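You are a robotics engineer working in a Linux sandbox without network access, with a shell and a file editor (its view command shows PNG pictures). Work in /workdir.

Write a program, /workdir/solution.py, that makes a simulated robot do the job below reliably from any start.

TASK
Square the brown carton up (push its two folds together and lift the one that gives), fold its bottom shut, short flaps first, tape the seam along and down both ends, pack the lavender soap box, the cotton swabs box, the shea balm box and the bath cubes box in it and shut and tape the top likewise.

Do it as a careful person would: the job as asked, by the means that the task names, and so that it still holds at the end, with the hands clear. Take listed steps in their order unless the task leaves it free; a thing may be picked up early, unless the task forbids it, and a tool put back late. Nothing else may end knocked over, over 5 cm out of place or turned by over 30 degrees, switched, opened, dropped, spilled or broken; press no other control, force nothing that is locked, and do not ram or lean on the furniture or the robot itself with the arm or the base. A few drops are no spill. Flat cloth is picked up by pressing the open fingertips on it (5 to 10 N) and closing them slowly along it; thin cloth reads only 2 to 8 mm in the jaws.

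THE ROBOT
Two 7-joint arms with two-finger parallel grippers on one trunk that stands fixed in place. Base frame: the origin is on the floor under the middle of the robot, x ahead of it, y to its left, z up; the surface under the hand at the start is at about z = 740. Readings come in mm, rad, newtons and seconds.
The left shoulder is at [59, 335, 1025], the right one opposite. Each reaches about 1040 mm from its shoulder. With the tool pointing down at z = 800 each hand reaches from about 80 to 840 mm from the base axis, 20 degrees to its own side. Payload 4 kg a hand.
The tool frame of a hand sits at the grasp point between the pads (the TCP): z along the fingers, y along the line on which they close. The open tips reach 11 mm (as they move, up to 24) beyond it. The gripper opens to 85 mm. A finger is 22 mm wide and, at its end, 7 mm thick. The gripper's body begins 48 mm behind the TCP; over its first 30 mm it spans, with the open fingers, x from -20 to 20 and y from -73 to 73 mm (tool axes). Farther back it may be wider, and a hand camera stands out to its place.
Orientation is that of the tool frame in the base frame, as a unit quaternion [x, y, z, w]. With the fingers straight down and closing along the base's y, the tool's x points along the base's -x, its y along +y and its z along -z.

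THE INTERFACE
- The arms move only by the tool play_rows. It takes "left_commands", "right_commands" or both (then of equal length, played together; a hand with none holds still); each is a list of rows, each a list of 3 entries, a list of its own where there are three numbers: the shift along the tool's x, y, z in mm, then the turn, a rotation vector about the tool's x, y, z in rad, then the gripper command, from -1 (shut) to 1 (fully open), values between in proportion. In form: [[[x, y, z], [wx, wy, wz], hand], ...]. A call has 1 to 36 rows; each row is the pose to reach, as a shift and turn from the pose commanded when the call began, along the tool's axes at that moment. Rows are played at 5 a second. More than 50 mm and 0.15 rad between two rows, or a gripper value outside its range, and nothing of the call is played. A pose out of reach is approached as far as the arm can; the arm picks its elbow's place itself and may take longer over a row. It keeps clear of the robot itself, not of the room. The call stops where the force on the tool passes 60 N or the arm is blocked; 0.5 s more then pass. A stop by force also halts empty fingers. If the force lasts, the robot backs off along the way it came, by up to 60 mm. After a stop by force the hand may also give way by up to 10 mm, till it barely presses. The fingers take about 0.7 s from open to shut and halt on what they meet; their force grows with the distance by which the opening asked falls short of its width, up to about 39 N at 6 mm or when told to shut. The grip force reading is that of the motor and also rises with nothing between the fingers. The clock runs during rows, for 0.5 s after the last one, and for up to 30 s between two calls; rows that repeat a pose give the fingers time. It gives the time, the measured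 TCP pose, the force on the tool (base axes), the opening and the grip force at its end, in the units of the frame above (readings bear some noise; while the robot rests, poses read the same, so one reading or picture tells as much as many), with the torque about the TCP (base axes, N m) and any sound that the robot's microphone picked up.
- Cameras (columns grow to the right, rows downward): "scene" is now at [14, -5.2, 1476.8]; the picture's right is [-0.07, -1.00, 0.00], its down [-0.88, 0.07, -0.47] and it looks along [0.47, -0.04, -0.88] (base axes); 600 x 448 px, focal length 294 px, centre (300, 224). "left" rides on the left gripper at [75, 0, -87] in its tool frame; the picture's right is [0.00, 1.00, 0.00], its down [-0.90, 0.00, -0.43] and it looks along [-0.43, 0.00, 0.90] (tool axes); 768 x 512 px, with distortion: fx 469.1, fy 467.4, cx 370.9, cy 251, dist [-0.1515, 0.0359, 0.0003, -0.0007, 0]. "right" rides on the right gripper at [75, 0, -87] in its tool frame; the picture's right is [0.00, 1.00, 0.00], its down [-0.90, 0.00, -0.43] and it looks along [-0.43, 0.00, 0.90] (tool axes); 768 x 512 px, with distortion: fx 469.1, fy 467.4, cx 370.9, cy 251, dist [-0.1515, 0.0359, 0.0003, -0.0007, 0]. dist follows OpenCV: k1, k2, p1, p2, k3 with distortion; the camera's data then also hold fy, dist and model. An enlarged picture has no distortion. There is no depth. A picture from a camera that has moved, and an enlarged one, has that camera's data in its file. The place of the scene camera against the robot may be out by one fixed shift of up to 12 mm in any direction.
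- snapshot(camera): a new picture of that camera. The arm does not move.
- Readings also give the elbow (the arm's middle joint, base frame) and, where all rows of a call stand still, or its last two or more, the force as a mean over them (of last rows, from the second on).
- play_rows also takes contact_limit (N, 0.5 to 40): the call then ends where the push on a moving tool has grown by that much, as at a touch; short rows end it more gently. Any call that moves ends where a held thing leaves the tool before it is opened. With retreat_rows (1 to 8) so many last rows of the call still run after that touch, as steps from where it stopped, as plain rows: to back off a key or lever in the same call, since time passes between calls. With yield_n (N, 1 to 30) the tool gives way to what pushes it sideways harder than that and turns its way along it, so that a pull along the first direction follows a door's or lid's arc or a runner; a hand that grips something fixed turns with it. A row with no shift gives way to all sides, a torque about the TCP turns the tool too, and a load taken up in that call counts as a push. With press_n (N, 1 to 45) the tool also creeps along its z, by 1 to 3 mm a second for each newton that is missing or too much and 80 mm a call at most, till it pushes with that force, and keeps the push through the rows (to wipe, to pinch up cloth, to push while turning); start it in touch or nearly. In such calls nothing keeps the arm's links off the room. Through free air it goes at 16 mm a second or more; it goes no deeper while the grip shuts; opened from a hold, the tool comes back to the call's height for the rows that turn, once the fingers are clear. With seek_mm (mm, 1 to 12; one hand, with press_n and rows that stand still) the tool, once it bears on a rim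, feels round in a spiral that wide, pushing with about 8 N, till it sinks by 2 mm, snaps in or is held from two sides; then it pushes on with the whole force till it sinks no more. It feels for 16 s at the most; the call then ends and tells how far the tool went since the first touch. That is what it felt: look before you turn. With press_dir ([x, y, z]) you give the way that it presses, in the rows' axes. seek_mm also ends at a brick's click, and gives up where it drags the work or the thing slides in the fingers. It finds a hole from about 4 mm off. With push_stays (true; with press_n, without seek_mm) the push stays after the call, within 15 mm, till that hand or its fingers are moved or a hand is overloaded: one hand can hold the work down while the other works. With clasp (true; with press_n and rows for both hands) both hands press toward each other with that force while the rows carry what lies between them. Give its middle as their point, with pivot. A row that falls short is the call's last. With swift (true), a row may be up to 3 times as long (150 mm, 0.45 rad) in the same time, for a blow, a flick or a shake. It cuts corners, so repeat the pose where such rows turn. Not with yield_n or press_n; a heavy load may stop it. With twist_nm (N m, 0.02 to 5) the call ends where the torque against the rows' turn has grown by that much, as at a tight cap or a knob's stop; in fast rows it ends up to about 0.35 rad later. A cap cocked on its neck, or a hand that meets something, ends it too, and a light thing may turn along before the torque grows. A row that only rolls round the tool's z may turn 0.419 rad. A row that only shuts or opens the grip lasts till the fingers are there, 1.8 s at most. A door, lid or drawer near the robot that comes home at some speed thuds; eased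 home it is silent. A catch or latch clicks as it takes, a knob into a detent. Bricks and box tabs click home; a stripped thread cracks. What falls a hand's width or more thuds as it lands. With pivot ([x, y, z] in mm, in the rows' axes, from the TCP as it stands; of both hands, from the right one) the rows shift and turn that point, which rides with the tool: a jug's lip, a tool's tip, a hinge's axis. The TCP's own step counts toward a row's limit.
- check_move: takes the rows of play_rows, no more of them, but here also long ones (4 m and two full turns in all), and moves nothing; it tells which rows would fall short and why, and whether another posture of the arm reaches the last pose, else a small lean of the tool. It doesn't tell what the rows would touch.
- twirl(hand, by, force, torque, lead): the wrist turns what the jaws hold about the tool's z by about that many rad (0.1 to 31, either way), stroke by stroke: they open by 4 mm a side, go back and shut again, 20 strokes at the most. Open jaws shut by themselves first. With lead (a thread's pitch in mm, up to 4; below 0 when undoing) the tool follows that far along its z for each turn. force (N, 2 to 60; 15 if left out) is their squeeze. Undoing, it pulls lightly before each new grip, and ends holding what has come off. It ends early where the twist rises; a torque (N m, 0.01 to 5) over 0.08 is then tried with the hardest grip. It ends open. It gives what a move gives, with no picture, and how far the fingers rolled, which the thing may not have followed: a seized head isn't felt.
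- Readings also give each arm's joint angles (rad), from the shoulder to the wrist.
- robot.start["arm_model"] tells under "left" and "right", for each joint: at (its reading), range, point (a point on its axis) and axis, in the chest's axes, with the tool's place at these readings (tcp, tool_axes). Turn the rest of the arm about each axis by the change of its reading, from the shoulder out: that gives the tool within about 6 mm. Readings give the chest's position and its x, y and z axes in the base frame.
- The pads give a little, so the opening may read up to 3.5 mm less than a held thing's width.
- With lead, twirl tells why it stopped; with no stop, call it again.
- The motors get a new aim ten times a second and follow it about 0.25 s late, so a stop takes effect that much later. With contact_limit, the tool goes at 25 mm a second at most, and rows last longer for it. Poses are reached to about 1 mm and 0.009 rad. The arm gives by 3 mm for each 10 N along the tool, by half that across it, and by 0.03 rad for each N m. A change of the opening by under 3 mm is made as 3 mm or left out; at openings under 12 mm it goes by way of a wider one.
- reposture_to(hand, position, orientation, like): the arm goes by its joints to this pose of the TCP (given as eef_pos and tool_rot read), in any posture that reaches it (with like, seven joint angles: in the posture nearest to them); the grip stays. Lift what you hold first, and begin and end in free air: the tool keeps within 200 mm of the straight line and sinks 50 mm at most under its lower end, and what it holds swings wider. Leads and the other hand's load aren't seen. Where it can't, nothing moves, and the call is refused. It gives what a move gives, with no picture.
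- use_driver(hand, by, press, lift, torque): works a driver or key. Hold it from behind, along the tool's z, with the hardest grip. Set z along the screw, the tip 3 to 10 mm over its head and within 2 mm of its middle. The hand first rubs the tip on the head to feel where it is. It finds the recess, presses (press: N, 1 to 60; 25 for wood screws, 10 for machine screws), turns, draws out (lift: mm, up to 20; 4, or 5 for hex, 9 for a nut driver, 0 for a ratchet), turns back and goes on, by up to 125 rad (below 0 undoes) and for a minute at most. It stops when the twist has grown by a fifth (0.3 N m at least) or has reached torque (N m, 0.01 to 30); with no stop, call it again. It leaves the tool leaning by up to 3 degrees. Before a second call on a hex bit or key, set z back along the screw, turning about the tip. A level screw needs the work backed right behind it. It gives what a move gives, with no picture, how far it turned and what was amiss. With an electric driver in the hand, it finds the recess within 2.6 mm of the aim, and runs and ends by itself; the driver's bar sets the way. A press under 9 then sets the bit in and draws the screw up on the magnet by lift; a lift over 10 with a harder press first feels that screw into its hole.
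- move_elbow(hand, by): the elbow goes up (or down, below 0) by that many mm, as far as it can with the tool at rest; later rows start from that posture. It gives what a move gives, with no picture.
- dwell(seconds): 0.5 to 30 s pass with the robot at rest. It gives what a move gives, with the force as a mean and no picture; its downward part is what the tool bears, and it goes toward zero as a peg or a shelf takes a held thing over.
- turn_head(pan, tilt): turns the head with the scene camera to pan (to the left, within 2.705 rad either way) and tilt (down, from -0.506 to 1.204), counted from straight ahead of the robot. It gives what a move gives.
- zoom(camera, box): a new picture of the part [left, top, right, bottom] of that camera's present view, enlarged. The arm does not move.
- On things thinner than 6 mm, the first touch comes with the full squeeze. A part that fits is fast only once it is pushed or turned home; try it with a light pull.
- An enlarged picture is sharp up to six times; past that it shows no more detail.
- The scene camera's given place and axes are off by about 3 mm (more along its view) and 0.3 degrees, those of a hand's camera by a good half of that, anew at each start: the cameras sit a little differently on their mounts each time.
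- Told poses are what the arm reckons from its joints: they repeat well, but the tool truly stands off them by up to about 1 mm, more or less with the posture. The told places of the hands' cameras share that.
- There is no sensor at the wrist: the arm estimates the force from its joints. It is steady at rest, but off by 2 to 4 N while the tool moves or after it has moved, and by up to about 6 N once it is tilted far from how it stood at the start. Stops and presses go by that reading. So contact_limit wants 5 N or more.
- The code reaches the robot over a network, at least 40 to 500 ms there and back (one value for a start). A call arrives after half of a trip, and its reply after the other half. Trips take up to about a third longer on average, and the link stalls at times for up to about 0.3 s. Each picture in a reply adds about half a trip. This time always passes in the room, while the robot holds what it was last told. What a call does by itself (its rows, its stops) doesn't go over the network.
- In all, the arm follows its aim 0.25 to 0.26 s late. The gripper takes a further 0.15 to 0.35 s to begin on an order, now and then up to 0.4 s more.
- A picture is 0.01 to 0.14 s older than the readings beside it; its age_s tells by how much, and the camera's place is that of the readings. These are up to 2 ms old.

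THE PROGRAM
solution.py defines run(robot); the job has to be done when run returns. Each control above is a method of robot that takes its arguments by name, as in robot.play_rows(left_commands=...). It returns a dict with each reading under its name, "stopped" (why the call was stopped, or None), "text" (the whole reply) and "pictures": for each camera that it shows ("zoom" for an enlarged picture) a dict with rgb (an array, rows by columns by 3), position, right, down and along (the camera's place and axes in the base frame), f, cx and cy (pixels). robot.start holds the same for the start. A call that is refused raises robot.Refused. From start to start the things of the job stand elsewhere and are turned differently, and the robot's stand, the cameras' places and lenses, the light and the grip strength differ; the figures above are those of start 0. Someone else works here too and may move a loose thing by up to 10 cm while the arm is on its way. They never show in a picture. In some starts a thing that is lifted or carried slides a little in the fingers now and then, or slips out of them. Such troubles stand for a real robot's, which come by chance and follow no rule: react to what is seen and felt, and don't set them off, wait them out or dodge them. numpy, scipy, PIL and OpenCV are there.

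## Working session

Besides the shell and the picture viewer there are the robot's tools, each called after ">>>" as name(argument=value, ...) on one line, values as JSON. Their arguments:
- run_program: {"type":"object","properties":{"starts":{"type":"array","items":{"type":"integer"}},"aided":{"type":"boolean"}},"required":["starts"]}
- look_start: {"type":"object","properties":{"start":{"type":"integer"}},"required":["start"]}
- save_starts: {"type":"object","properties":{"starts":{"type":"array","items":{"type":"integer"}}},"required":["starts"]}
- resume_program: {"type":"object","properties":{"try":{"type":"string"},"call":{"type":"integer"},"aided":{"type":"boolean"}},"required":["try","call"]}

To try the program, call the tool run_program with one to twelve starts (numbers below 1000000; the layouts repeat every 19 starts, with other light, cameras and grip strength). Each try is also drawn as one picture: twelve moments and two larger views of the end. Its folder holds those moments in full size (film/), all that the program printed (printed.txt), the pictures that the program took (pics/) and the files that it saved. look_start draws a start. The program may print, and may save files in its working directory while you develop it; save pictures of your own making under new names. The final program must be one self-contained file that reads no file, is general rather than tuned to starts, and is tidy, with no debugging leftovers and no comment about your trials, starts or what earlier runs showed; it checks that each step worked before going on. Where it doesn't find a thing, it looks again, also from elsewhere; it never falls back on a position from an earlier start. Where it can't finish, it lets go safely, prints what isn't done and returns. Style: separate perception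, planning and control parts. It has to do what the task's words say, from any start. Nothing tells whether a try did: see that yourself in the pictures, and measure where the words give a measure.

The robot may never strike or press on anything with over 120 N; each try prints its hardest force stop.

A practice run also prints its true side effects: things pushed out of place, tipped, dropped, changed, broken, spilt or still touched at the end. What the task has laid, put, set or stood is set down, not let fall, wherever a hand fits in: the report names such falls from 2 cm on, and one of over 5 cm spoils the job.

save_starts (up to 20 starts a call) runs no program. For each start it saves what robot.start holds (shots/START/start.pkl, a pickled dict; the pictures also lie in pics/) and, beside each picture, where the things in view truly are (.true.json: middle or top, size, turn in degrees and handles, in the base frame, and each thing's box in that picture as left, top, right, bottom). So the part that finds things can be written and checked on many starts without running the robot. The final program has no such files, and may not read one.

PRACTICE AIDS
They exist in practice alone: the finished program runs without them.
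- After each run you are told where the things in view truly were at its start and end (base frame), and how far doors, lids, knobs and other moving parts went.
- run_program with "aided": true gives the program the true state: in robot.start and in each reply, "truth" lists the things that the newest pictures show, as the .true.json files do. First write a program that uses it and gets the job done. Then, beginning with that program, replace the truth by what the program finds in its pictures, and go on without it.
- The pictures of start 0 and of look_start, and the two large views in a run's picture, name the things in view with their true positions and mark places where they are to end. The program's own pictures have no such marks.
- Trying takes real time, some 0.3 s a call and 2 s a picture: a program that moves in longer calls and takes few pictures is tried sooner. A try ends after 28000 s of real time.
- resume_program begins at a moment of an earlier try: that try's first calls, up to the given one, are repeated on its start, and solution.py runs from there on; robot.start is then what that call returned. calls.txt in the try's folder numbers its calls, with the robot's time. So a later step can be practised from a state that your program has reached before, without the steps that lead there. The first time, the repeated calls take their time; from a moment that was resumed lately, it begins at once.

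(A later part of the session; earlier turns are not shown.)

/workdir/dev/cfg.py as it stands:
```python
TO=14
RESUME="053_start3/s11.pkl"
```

```bash
cd /workdir; ls; ls dev dev/s; wc -l dev/s/*.py dev/h.py; cat mk2.sh; cat dev/h.py
```

```text
__pycache__
dev
last.sh
lg.sh
lgs.sh
mk.sh
mk2.sh
mont.py
pics
runs
shots
solution.py
start0
v
dev:
cfg.py
cl.py
e1.py
e10.py
e11.py
e12.py
e13.py
e14.py
e15.py
e16.py
e17.py
e18.py
e19.py
e2.py
e20.py
e3.py
e4.py
e5.py
e6.py
e7.py
e8.py
e9.py
fl.py
h.py
k.py
lay.py
layouts.pkl
lays.py
lib.py
mock.py
s
s_old
short.py
sq.py
state
sub.py
t.py
t2.py
t3.py
table_truth.py
tp.py
util.py
vee.py
x1.py

dev/s:
0_base.py
1_a_view.py
2_plan.py
3_control.py
4_job.py
  317 dev/s/0_base.py
   29 dev/s/1_a_view.py
  338 dev/s/2_plan.py
  228 dev/s/3_control.py
  510 dev/s/4_job.py
  179 dev/h.py
 1601 total
#!/bin/bash
# mk2.sh 'CFG lines' : development build
cd /workdir; printf '%s\n' "$@" > dev/cfg.py; cat $(ls dev/s/*.py | sort) dev/h.py > solution.py; python3 -m py_compile solution.py


# ---------------- development harness ----------------
import os, pickle, sys, time, traceback
exec(open('/workdir/dev/table_truth.py').read())
np.set_printoptions(precision=1, suppress=True, linewidth=200)
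CFG = dict(RESUME=None, TO=99, TRUE=True, EXTRA=None)
exec(open('/workdir/dev/cfg.py').read(), CFG)


def where():
    f, o = sys._getframe(), []
    while f:
        if type(f.f_locals.get('self')).__name__ == 'Job' and f.f_code.co_name[0] != '<':
            o.append(f'{f.f_code.co_name}:{f.f_lineno}')
        f = f.f_back
    return '<'.join(o[:2])


class Proxy:
    def __init__(s, robot, start, n):
        s.r, s.start, s.n, s.Refused, s.job, s.truth, s.k = robot, start, n, robot.Refused, None, {}, 0
        s.log = open('log.txt', 'w')
        s.pending = None

    def flush(s):
        if s.pending and s.job:
            a, t = s.job.arms, s.pending
            for h in t[1]:
                f = lambda v, d=1: ','.join(f'{x:.{d}f}' for x in v)
                t[0] += f' |{h[0]} {f(a.measured(h).p, 0)} e {f(a.give(h))} F {f(a.force(h), 0)}'
                if a.reading[h + '_gripper_force'] > 3: t[0] += f' op {a.opening(h)}/{a.reading[h + "_gripper_force"]:.0f}'
                if h == 'right' and 15 < a.opening(h) < 30: t[0] += f' T {f(a.torque(h), 2)}'
                t[0] += f' q {f(a.joints(h))}'
            s.log.write(t[0] + t[2] + '\n'); s.log.flush()
        s.pending = None

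    def __getattr__(s, name):
        def call(**k):
            s.flush()
            try:
                r = getattr(s.r, name)(**k)
            except s.Refused as e:
                s.log.write(f'REFUSED {name} {where()} {e}\n'); print('REFUSED', name, where(), str(e)[:200]); raise
            s.n += 1
            known = ('time_s', 'left_', 'right_', 'chest', 'head pan')
            extra = [l for l in r['text'].splitlines() if l and not l.startswith(known) and 'joints allow' not in l] if name not in ('zoom', 'snapshot') else []
            extra = ' ## ' + ' / '.join(extra)[:260] if extra else ''
            hs = [h for h in HANDS if h + '_commands' in k or k.get('hand') == h]
            s.pending = [f'{s.n} {r.get("time_s", 0):.0f}s {name[:4]} {where()}' + (f' by {k["by"]:.0f}' if 'by' in k else ''), hs, extra]
            if name in ('zoom', 'snapshot'):
                s.truth = {t['name']: t for t in r.get('truth', [])}
                s.k += 1
                s.shot = dict(n=s.n, where=where(), picture=r['pictures']['zoom' if name == 'zoom' else k['camera']], camera=k['camera'], truth=s.truth,
                              reading={a: b for a, b in s.job.arms.reading.items() if a not in ('pictures', 'truth', 'text')}, tag=getattr(s.job.sight, 'tag', None) if s.job else None)
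                pickle.dump(s.shot, open(f'shot_{s.n:03d}.pkl', 'wb'))
                s.pending[2] = ' ' + angles(s.truth)
            return r
        return call


def angles(T):
    d = {''.join(x[0] for x in n.split()[2:]).upper(): int(t['now']) for n, t in T.items() if 'now' in t}
    o = ' '.join(f'{k}={v}' for k, v in sorted(d.items(), key=lambda kv: kv[0][1:] + kv[0]))
    if 'brown carton' in T: o += ' F%s y%s t%s' % tuple(T['brown carton'][k] for k in ('centre', 'yaw', 'tilt'))
    return o


def true_place(T, shape):
    F, L, B = [np.array(T['brown carton' + k]['centre']) if 'brown carton' + k in T else None for k in ('', ' left wall', ' back wall')]
    if shape == 'flat':
        u = unit((B - L) * [1, 1, 0]); c = F if F is not None else L + 35 * u
    else:
        def part(side):
            for k in (' wall', ' bottom flap', ' top flap'):
                n = 'brown carton' if (side, k) == ('front', ' wall') else 'brown carton ' + side + k
                if n in T and (k == ' wall' or abs(T[n]['now']) < 1.5): return np.array(T[n]['centre'])
        F, B, L, R = map(part, ('front', 'back', 'left', 'right'))
        if L is not None and R is not None: c = (L + R) / 2; u = unit((R - L) * [1, 1, 0])
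        elif F is not None and B is not None: c = (F + B) / 2; u = unit((c - L if L is not None else R - c) * [1, 1, 0])
        else:
            t = T['brown carton']; u = np.array([cos(t['yaw']), sin(t['yaw']), 0]); E = L if L is not None else R
            if (E - F) @ u * (1 if L is None else -1) < 0: u = -u
            c = E + (112 if L is not None else -112) * u
    return Place(float(c[0]), float(c[1]), float(np.degrees(np.arctan2(u[1], u[0]))))


class TruthSight:
    def __init__(s, robot, *a):
        s.r, s.tag = robot, None

    def zoom(s, middle, half):
        v = View(s.scene); c = v.project(middle); r = half * v.focal[0] / np.linalg.norm(middle - v.position); W, H = v.size
        c = np.clip(c, [r * W / H, r], [W - r * W / H, H - r])
        s.r.zoom(camera='scene', box=[int(c[0] - r * W / H), int(c[1] - r), int(c[0] + r * W / H), int(c[1] + r)])

    def survey(s):
        s.tag = ('survey',)
        s.r.turn_head(pan=-0.3, tilt=1.0)
        s.scene = s.r.snapshot(camera='scene')['pictures']['scene']
        flat = true_place(s.r.truth, 'flat')
        L = min(pickle.load(open('/workdir/dev/layouts.pkl', 'rb')), key=lambda L: np.hypot(*(L['carton'][0][:2] - [flat.x, flat.y])) + abs(wrap(L['carton'][1] - flat.yaw)))
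        s.zoom(np.array([500, 50, TABLE]), 330); s.zoom(np.array([480, -420, TABLE]), 360)
        return truth_table(L), flat, Place(*L['gun'])

    def carton(s, shape, expected):
        s.tag = (shape, (expected.x, expected.y, expected.yaw))
        s.zoom(expected.at(75, 0, 0) if shape == 'flat' else expected.at(0, 0, 110), 240)
        got = true_place(s.r.truth, shape)
        print(f'{shape}: off {got.frame.T[:2] @ (got.at() - expected.at())} {wrap(got.yaw - expected.yaw):.1f}', angles(s.r.truth).split(' F[')[0])
        if shape == 'flat' and 'slide' in where():
            s.r.snapshot(camera='right'); s.r.snapshot(camera='left')
        return got

    def gun(s, expected):
        s.tag = ('gun', (expected.x, expected.y, expected.yaw))
        s.r.snapshot(camera='right')
        t = s.r.truth['red tape gun']
        return Place(*t['centre'][:2], t['yaw'])

    def held_gun(s, hold):
        s.tag = ('held', hold.p, hold.R)
        s.r.snapshot(camera='right')
        t, m = s.r.truth['red tape gun'], s.r.job.arms.measured('right')
        c, h = m.R.T @ (t['centre'] - m.p), m.R.T @ (t['handles'][0] - m.p)
        tilt = np.degrees(np.arctan2((c - h)[2], (c - h)[0])); R = leaning(-X, tilt, X)
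        p = -R @ c; p[1] = GUN_GRIP[1]
        print('held', p, round(tilt, 1))
        return GunHold(p, R)

    def box(s, name):
        s.tag = ('box', name)
        s.r.snapshot(camera='left')
        if name not in s.r.truth: s.r.snapshot(camera='scene')
        t = s.r.truth[name]
        return Place(*t['centre'][:2], t['yaw']), t['foot_top_z'][0] - TABLE


def freeze(v):
    if isinstance(v, (Place, Pose, GunHold)): return ('@' + type(v).__name__, dict(v.__dict__))
    if isinstance(v, dict): return {k: freeze(x) for k, x in v.items()}
    if type(v).__name__ in ('TruthTable', 'Table'): return ('@' + type(v).__name__, freeze(v.__dict__))
    if isinstance(v, list): return [freeze(x) for x in v]
    return v


def thaw(v):
    if isinstance(v, tuple) and v and isinstance(v[0], str) and v[0][0] == '@':
        o = object.__new__(globals()[v[0][1:]]); o.__dict__.update(thaw(v[1])); return o
    if isinstance(v, dict): return {k: thaw(x) for k, x in v.items()}
    if isinstance(v, list): return [thaw(x) for x in v]
    return v


def run(robot):
    global Sight
    if CFG['TRUE']: Sight = TruthSight
    saved = pickle.load(open('/workdir/runs/' + CFG['RESUME'], 'rb')) if robot.start['time_s'] > 0 else None
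    start = saved['start'] if saved else {k: v for k, v in robot.start.items()}
    proxy = Proxy(robot, start, saved['calls'] if saved else 0)
    job = proxy.job = Job(proxy)
    first = 0
    if saved:
        job.__dict__.update(thaw(saved['job'])); job.sight.__dict__.update(thaw(saved['sight']))
        job.arms.told, job.arms.reading, job.planner.table, first = thaw(saved['told']), robot.start, thaw(saved['table']), saved['step']
    t0 = time.time()
    try:
        for k, (name, step) in list(enumerate(job.steps()))[first:CFG['TO']]:
            step()
            keep = lambda o, skip: freeze({a: b for a, b in o.__dict__.items() if a not in skip})
            pickle.dump(dict(start=start, calls=proxy.n, step=k + 1, told=freeze(job.arms.told), table=freeze(job.planner.table),
                             job=keep(job, ('arms', 'sight', 'planner')), sight=keep(job.sight, ('r', 'robot', 'arms', 'models'))), open(f's{k + 1}.pkl', 'wb'))
            print(f'== s{k + 1} call {proxy.n} {time.time() - t0:.0f}s', name)
        if CFG['EXTRA']:
            globals().update(job=job, arms=job.arms, robot=proxy); exec(open('/workdir/dev/' + CFG['EXTRA']).read(), globals())
    except Exception as e:
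        print('FAILED', type(e).__name__, e, [f'{f.name}:{f.lineno}' for f in traceback.extract_tb(e.__traceback__)][-6:])
        proxy.snapshot(camera='scene')
    proxy.flush()
```

```bash
cd /workdir; cat dev/s/0_base.py dev/s/1_a_view.py
```

```text
"""Square a flat carton up, shut and tape its bottom, pack four boxes, shut and tape its top.

The file has five parts: geometry, perception, planning, control and the job itself.
Lengths are in mm and angles in degrees unless a name says otherwise; places are in the base frame.
"""
import itertools
import re
from contextlib import suppress
from dataclasses import dataclass, replace
from functools import partial

import cv2
import numpy as np
from scipy import ndimage, optimize
from scipy.spatial.transform import Rotation

# ======================================================================================
# Geometry
# ======================================================================================

X, Y, Z = np.eye(3)
TABLE = 740.0
HANDS = ("left", "right")

# The carton. Heights count from the table it stands on.
BOARD = 3.5
HALF_LONG, HALF_SHORT = 110.0, 75.0             # from the middle to the hinges
OUT_LONG, OUT_SHORT = HALF_LONG + BOARD, HALF_SHORT + BOARD
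WALL, FLAP = 101.0, 76.0
SHORT_DROP = 4.0                                # the short flaps are hinged this much lower
RIM_INVERTED = FLAP + WALL                      # the upper hinges while it stands on its top flaps
RIM_UPRIGHT = BOARD + WALL                      # and while it stands on its taped bottom
FLOOR = 2 * BOARD
FLAT_LEFT, FLAT_RIGHT = -HALF_LONG, HALF_LONG + 2 * HALF_SHORT
FLAT_HALF = WALL / 2 + FLAP

# The tape gun in its own frame: x to the nose, z up as it lies, origin in its middle plane.
GUN_PLANE = 29.0
GUN_GRIP = np.array([-45.0, -16.5, 5.0])
GUN_ROLLER = np.array([142.5, -48.5, 0.0])
GUN_HUB = np.array([38.0, 10.5, 0.0])
GUN_BUTT = np.array([-150.0, -16.5, 0.0])
ROLLER_RADIUS, ROLL_RADIUS, HANDLE_WIDTH = 12.0, 53.5, 22.0

# The goods: width, length and height.
GOODS = {
    "lavender soap box": (56.0, 85.0, 34.0),
    "cotton swabs box": (50.0, 80.0, 40.0),
    "shea balm box": (48.0, 48.0, 40.0),
    "bath cubes box": (42.0, 90.0, 36.0),
}
TRAY_FLOOR = 4.0

# The hand.
FULL_GAP = 85.0
PAD_HALF, PAD_THICK = 11.0, 6.5


class Trouble(Exception):
    """A step did not work."""


def unit(v):
    v = np.asarray(v, float)
    return v / np.linalg.norm(v)


def sin(angle):
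    return np.sin(np.radians(angle))


def cos(angle):
    return np.cos(np.radians(angle))


def ramp(x, start, end):
    """0 at start, 1 at end, and level beyond them."""
    return float(np.clip((x - start) / (end - start), 0, 1))


def wrap(angle, period=360.0):
    return (angle + period / 2) % period - period / 2


def spin(axis, angle):
    return Rotation.from_rotvec(unit(axis) * np.radians(angle)).as_matrix()


def spin_between(a, b):
    """The least rotation that takes one unit vector to another."""
    normal = np.cross(a, b)
    if np.linalg.norm(normal) < 1e-9:
        return np.eye(3)
    return spin(normal, np.degrees(np.arctan2(np.linalg.norm(normal), a @ b)))


def axes(z, x):
    """The rotation whose third column is z and whose first is nearest to x."""
    z = unit(z)
    x = unit(x - z * (x @ z))
    return np.column_stack([x, np.cross(z, x), z])


def leaning(out, tilt, camera):
    """A hand that points down, its wrist leaning toward `out`, with its camera toward `camera`."""
    return spin(np.cross(Z, out), tilt) @ axes(-Z, camera)


def tip_length(gap):
    """How far the fingertips reach beyond the TCP at this opening."""
    return 11 + 13.5 * np.sqrt(max(0.0, 1 - (gap / FULL_GAP) ** 2))


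@dataclass(frozen=True)
class Place:
    """Where a thing stands on the table: u is its own x axis, w its own y axis."""
    x: float
    y: float
    yaw: float

    @property
    def u(self):
        return np.array([cos(self.yaw), sin(self.yaw), 0.0])

    @property
    def w(self):
        return np.cross(Z, self.u)

    @property
    def frame(self):
        return np.column_stack([self.u, self.w, Z])

    def at(self, u=0.0, w=0.0, height=0.0):
        return np.array([self.x, self.y, TABLE + height]) + u * self.u + w * self.w

    def shifted(self, u=0.0, w=0.0, turn=0.0):
        return Place(*self.at(u, w)[:2], self.yaw + turn)

    def toward(self, other, share):
        return Place(self.x + share * (other.x - self.x), self.y + share * (other.y - self.y),
                     self.yaw + share * wrap(other.yaw - self.yaw))

    def distance(self, other):
        return float(np.hypot(self.x - other.x, self.y - other.y))

    def near(self, other, distance, angle):
        return self.distance(other) <= distance and abs(wrap(self.yaw - other.yaw)) <= angle


@dataclass(frozen=True)
class Shape:
    """How the carton is folded. Its Place is under its middle, or as a tube under the middle of its lowest wall."""
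    stand: str                          # "tube", "inverted", "lying" or "upright"
    wall: float = 90.0                  # the angle between the end walls and the long walls
    flaps: tuple = (0.0, 0.0, 0.0)      # how far the near long, the far long and the short flaps on top are folded in

    @property
    def rim(self):
        return RIM_INVERTED if self.stand == "inverted" else RIM_UPRIGHT

    def folded(self):
        return replace(self, flaps=(45.0, 45.0, 87.0))

    def shut(self):
        return replace(self, flaps=(90.0, 90.0, 90.0))

    def folding_stages(self):
        return [replace(self, flaps=flaps) for flaps in ((0, 0, 0), (0, 0, 45), (45, 0, 87), (45, 45, 87))]


FLAT, TUBE = Shape("tube", 2.0), Shape("tube", 86.0)
HALF_OPEN = [Shape("tube", angle) for angle in (16.0, 32.0, 50.0, 68.0)]
INVERTED, LYING, UPRIGHT = Shape("inverted"), Shape("lying"), Shape("upright")


@dataclass(frozen=True)
class Box:
    """One of the goods as it stands: size is along its u, along its w and upward; base is its height over the table."""
    name: str
    place: Place
    size: tuple
    base: float

    def within(self, carton):
        u, w, _ = np.abs(carton.frame.T @ (self.place.at() - carton.at()))
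        return u < HALF_LONG and w < HALF_SHORT and self.base + self.size[2] < RIM_UPRIGHT - SHORT_DROP


@dataclass(frozen=True, eq=False)
class Pose:
    """A TCP position, the tool's axes as columns, and the opening of the fingers."""
    p: np.ndarray
    R: np.ndarray
    gap: float

    @staticmethod
    def touching(point, R, gap, x=0.0, y=0.0):
        """The pose that puts the spot (x, y) of the fingertips' end plane on the point."""
        return Pose(point - R @ np.array([x, y, tip_length(gap)]), R, gap)

    def moved(self, shift):
        return replace(self, p=self.p + shift)

    def opened(self, gap):
        return replace(self, gap=gap)

    def level(self, z):
        return self.moved((z - self.p[2]) * Z)

    def turn_to(self, other):
        """The rotation vector to another pose, in this one's axes (rad)."""
        return Rotation.from_matrix(self.R.T @ other.R).as_rotvec()

    def toward(self, other, share):
        turn = Rotation.from_rotvec(share * self.turn_to(other)).as_matrix()
        return Pose(self.p + share * (other.p - self.p), self.R @ turn, other.gap)


class ArmModel:
    """The kinematics of one arm, from the model that the robot tells."""

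    def __init__(self, start, hand):
        told = start["arm_model"][hand]
        origin, chest = np.array(start["chest position"]), np.array(start["chest axes"]).T
        self.side = 1 if hand == "left" else -1
        self.zero = np.array(told["at"])
        self.low, self.high = np.array(told["range"]).T
        self.points = np.array(told["point"]) @ chest.T + origin
        self.joint_axes = np.array([unit(a) for a in told["axis"]]) @ chest.T
        self.tcp = chest @ np.array(told["tcp"]) + origin
        self.tool = Rotation.from_matrix(chest @ np.array(told["tool_axes"]).T).as_matrix()
        self.shoulder, elbow, wrist = self.points[[1, 3, 5]]
        self.upper, self.fore = np.linalg.norm(elbow - self.shoulder), np.linalg.norm(wrist - elbow)
        self.hand = np.linalg.norm(self.tcp - wrist)

    def forward(self, q):
        """The TCP, the tool's axes, and a point and the axis of each joint."""
        R, t, points, joint_axes = np.eye(3), np.zeros(3), [], []
        turns = Rotation.from_rotvec(self.joint_axes * (q - self.zero)[:, None]).as_matrix()
        for point, axis, turn in zip(self.points, self.joint_axes, turns):
            points.append(R @ point + t)
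            joint_axes.append(R @ axis)
            t, R = t + R @ (point - turn @ point), R @ turn
        return R @ self.tcp + t, R @ self.tool, np.array(points), np.array(joint_axes)

    def follow(self, q, pose, limited=True):
        """The joints after the least motion from q toward the pose, and whether they get there."""
        for _ in range(20):
            p, R, points, joint_axes = self.forward(q)
            error = np.r_[(pose.p - p) / 300, Rotation.from_matrix(pose.R @ R.T).as_rotvec()]
            if np.linalg.norm(error) < 1e-3:
                return q, True
            J = np.vstack([np.cross(joint_axes, p - points).T / 300, joint_axes.T])
            dq = J.T @ np.linalg.solve(J @ J.T + 1e-3 * np.eye(6), error)
            q = q + dq * min(1.0, 0.4 / np.abs(dq).max())
            if limited:
                q = np.clip(q, self.low, self.high)
        return q, False

    def elbows(self, wrists, swivels):
        """The elbow for each wrist point and each swivel from straight up toward the arm's own side."""
        line = wrists - self.shoulder
        span = np.linalg.norm(line, axis=-1, keepdims=True)
        line = line / span
        span = np.clip(span, abs(self.upper - self.fore) + 1, self.upper + self.fore - 1)
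        up = Z - line * line[..., 2:]
        up /= np.linalg.norm(up, axis=-1, keepdims=True)
        out = self.side * np.cross(up, line)
        along = (self.upper ** 2 + span ** 2 - self.fore ** 2) / (2 * span)
        radius = np.sqrt(self.upper ** 2 - along ** 2)
        swing = cos(swivels)[:, None] * up[..., None, :] + sin(swivels)[:, None] * out[..., None, :]
        return (self.shoulder + along * line)[..., None, :] + radius[..., None] * swing

    def swivel(self, points):
        """The elbow's swivel, from the points of the joints."""
        up, out, down = self.elbows(points[5], np.array([0.0, 90.0, 180.0]))
        middle = (up + down) / 2
        return np.degrees(np.arctan2((points[3] - middle) @ (out - middle), (points[3] - middle) @ (up - middle)))

    def margin(self, q):
        """How far a posture is from the joints' limits, a straight wrist and an awkward elbow (rad)."""
        points = self.forward(q)[2]
        limits = np.minimum(q - self.low, self.high - q) + 0.08 * (np.arange(7) == 3)
        elbow = min(q[1] - 0.1, np.radians(self.swivel(points) + 4), (points[3, 2] - TABLE - 170) / 150)
        return min(limits.min(), q[5] - 0.15, elbow)

    def margins_along(self, q, poses):
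        """The margin at each pose as the arm follows them from q; -1 from where it falls short."""
        result = np.full(len(poses), -1.0)
        for i, pose in enumerate(poses):
            q, reached = self.follow(q, pose)
            if not reached:
                break
            result[i] = self.margin(q)
        return result

    def usual(self, pose):
        """A posture for the pose with the elbow up and out and the wrist unwound."""
        q = np.array([-0.6, 0.55, -1.1, 1.5, 0.5, 1.4, 0.0])
        return self.follow(q, pose)[0]

    def swung(self, q, pose):
        """The postures that the elbow can swing to with the tool at rest, as (swivel, joints)."""
        found = []
        for way in (1, -1):
            now = q
            for _ in range(24):
                p, _, points, joint_axes = self.forward(now)
                free = np.linalg.svd(np.vstack([np.cross(joint_axes, p - points).T / 300, joint_axes.T]))[2][-1]
                gain = self.swivel(self.forward(now + 0.01 * free)[2]) - self.swivel(points)
                now, reached = self.follow(now + 0.2 * way * np.sign(gain) * free, pose)
                swivel = self.swivel(self.forward(now)[2])
                if not reached or (swivel > 100 if way > 0 else swivel < 5):
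                    break
                if swivel >= 5:
                    found.append((swivel, now))
        return found


# ======================================================================================
# Perception
# ======================================================================================

class View:
    """A picture with its camera, which may be corrected by a shift."""

    def __init__(self, picture, shift=np.zeros(3)):
        self.rgb = np.asarray(picture["rgb"])[..., :3]
        self.position = np.array(picture["position"], float) + shift
        self.axes = np.array([picture[name] for name in ("right", "down", "along")], float)
        self.focal = np.array([picture["f"], picture.get("fy", picture["f"])], float)
        self.centre = np.array([picture["cx"], picture["cy"]], float) - 0.5
        self.distortion = np.array(picture.get("dist", np.zeros(5)), float)
        self.size = np.array(self.rgb.shape[1::-1])

    def project(self, points):
        """Columns and rows of points; those behind or far beside the camera land outside the picture."""
        local = (points - self.position) @ self.axes.T
        flat = np.clip(local[..., :2] / np.maximum(local[..., 2:], 1.0), -1.5, 1.5)
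        if self.distortion.any():
            k1, k2, p1, p2, k3 = self.distortion
            x, y, r2 = flat[..., 0], flat[..., 1], np.sum(flat ** 2, -1)
            gain = 1 + r2 * (k1 + r2 * (k2 + r2 * k3))
            flat = np.stack([x * gain + 2 * p1 * x * y + p2 * (r2 + 2 * x * x),
                             y * gain + p1 * (r2 + 2 * y * y) + 2 * p2 * x * y], -1)
        return self.centre + self.focal * flat
```

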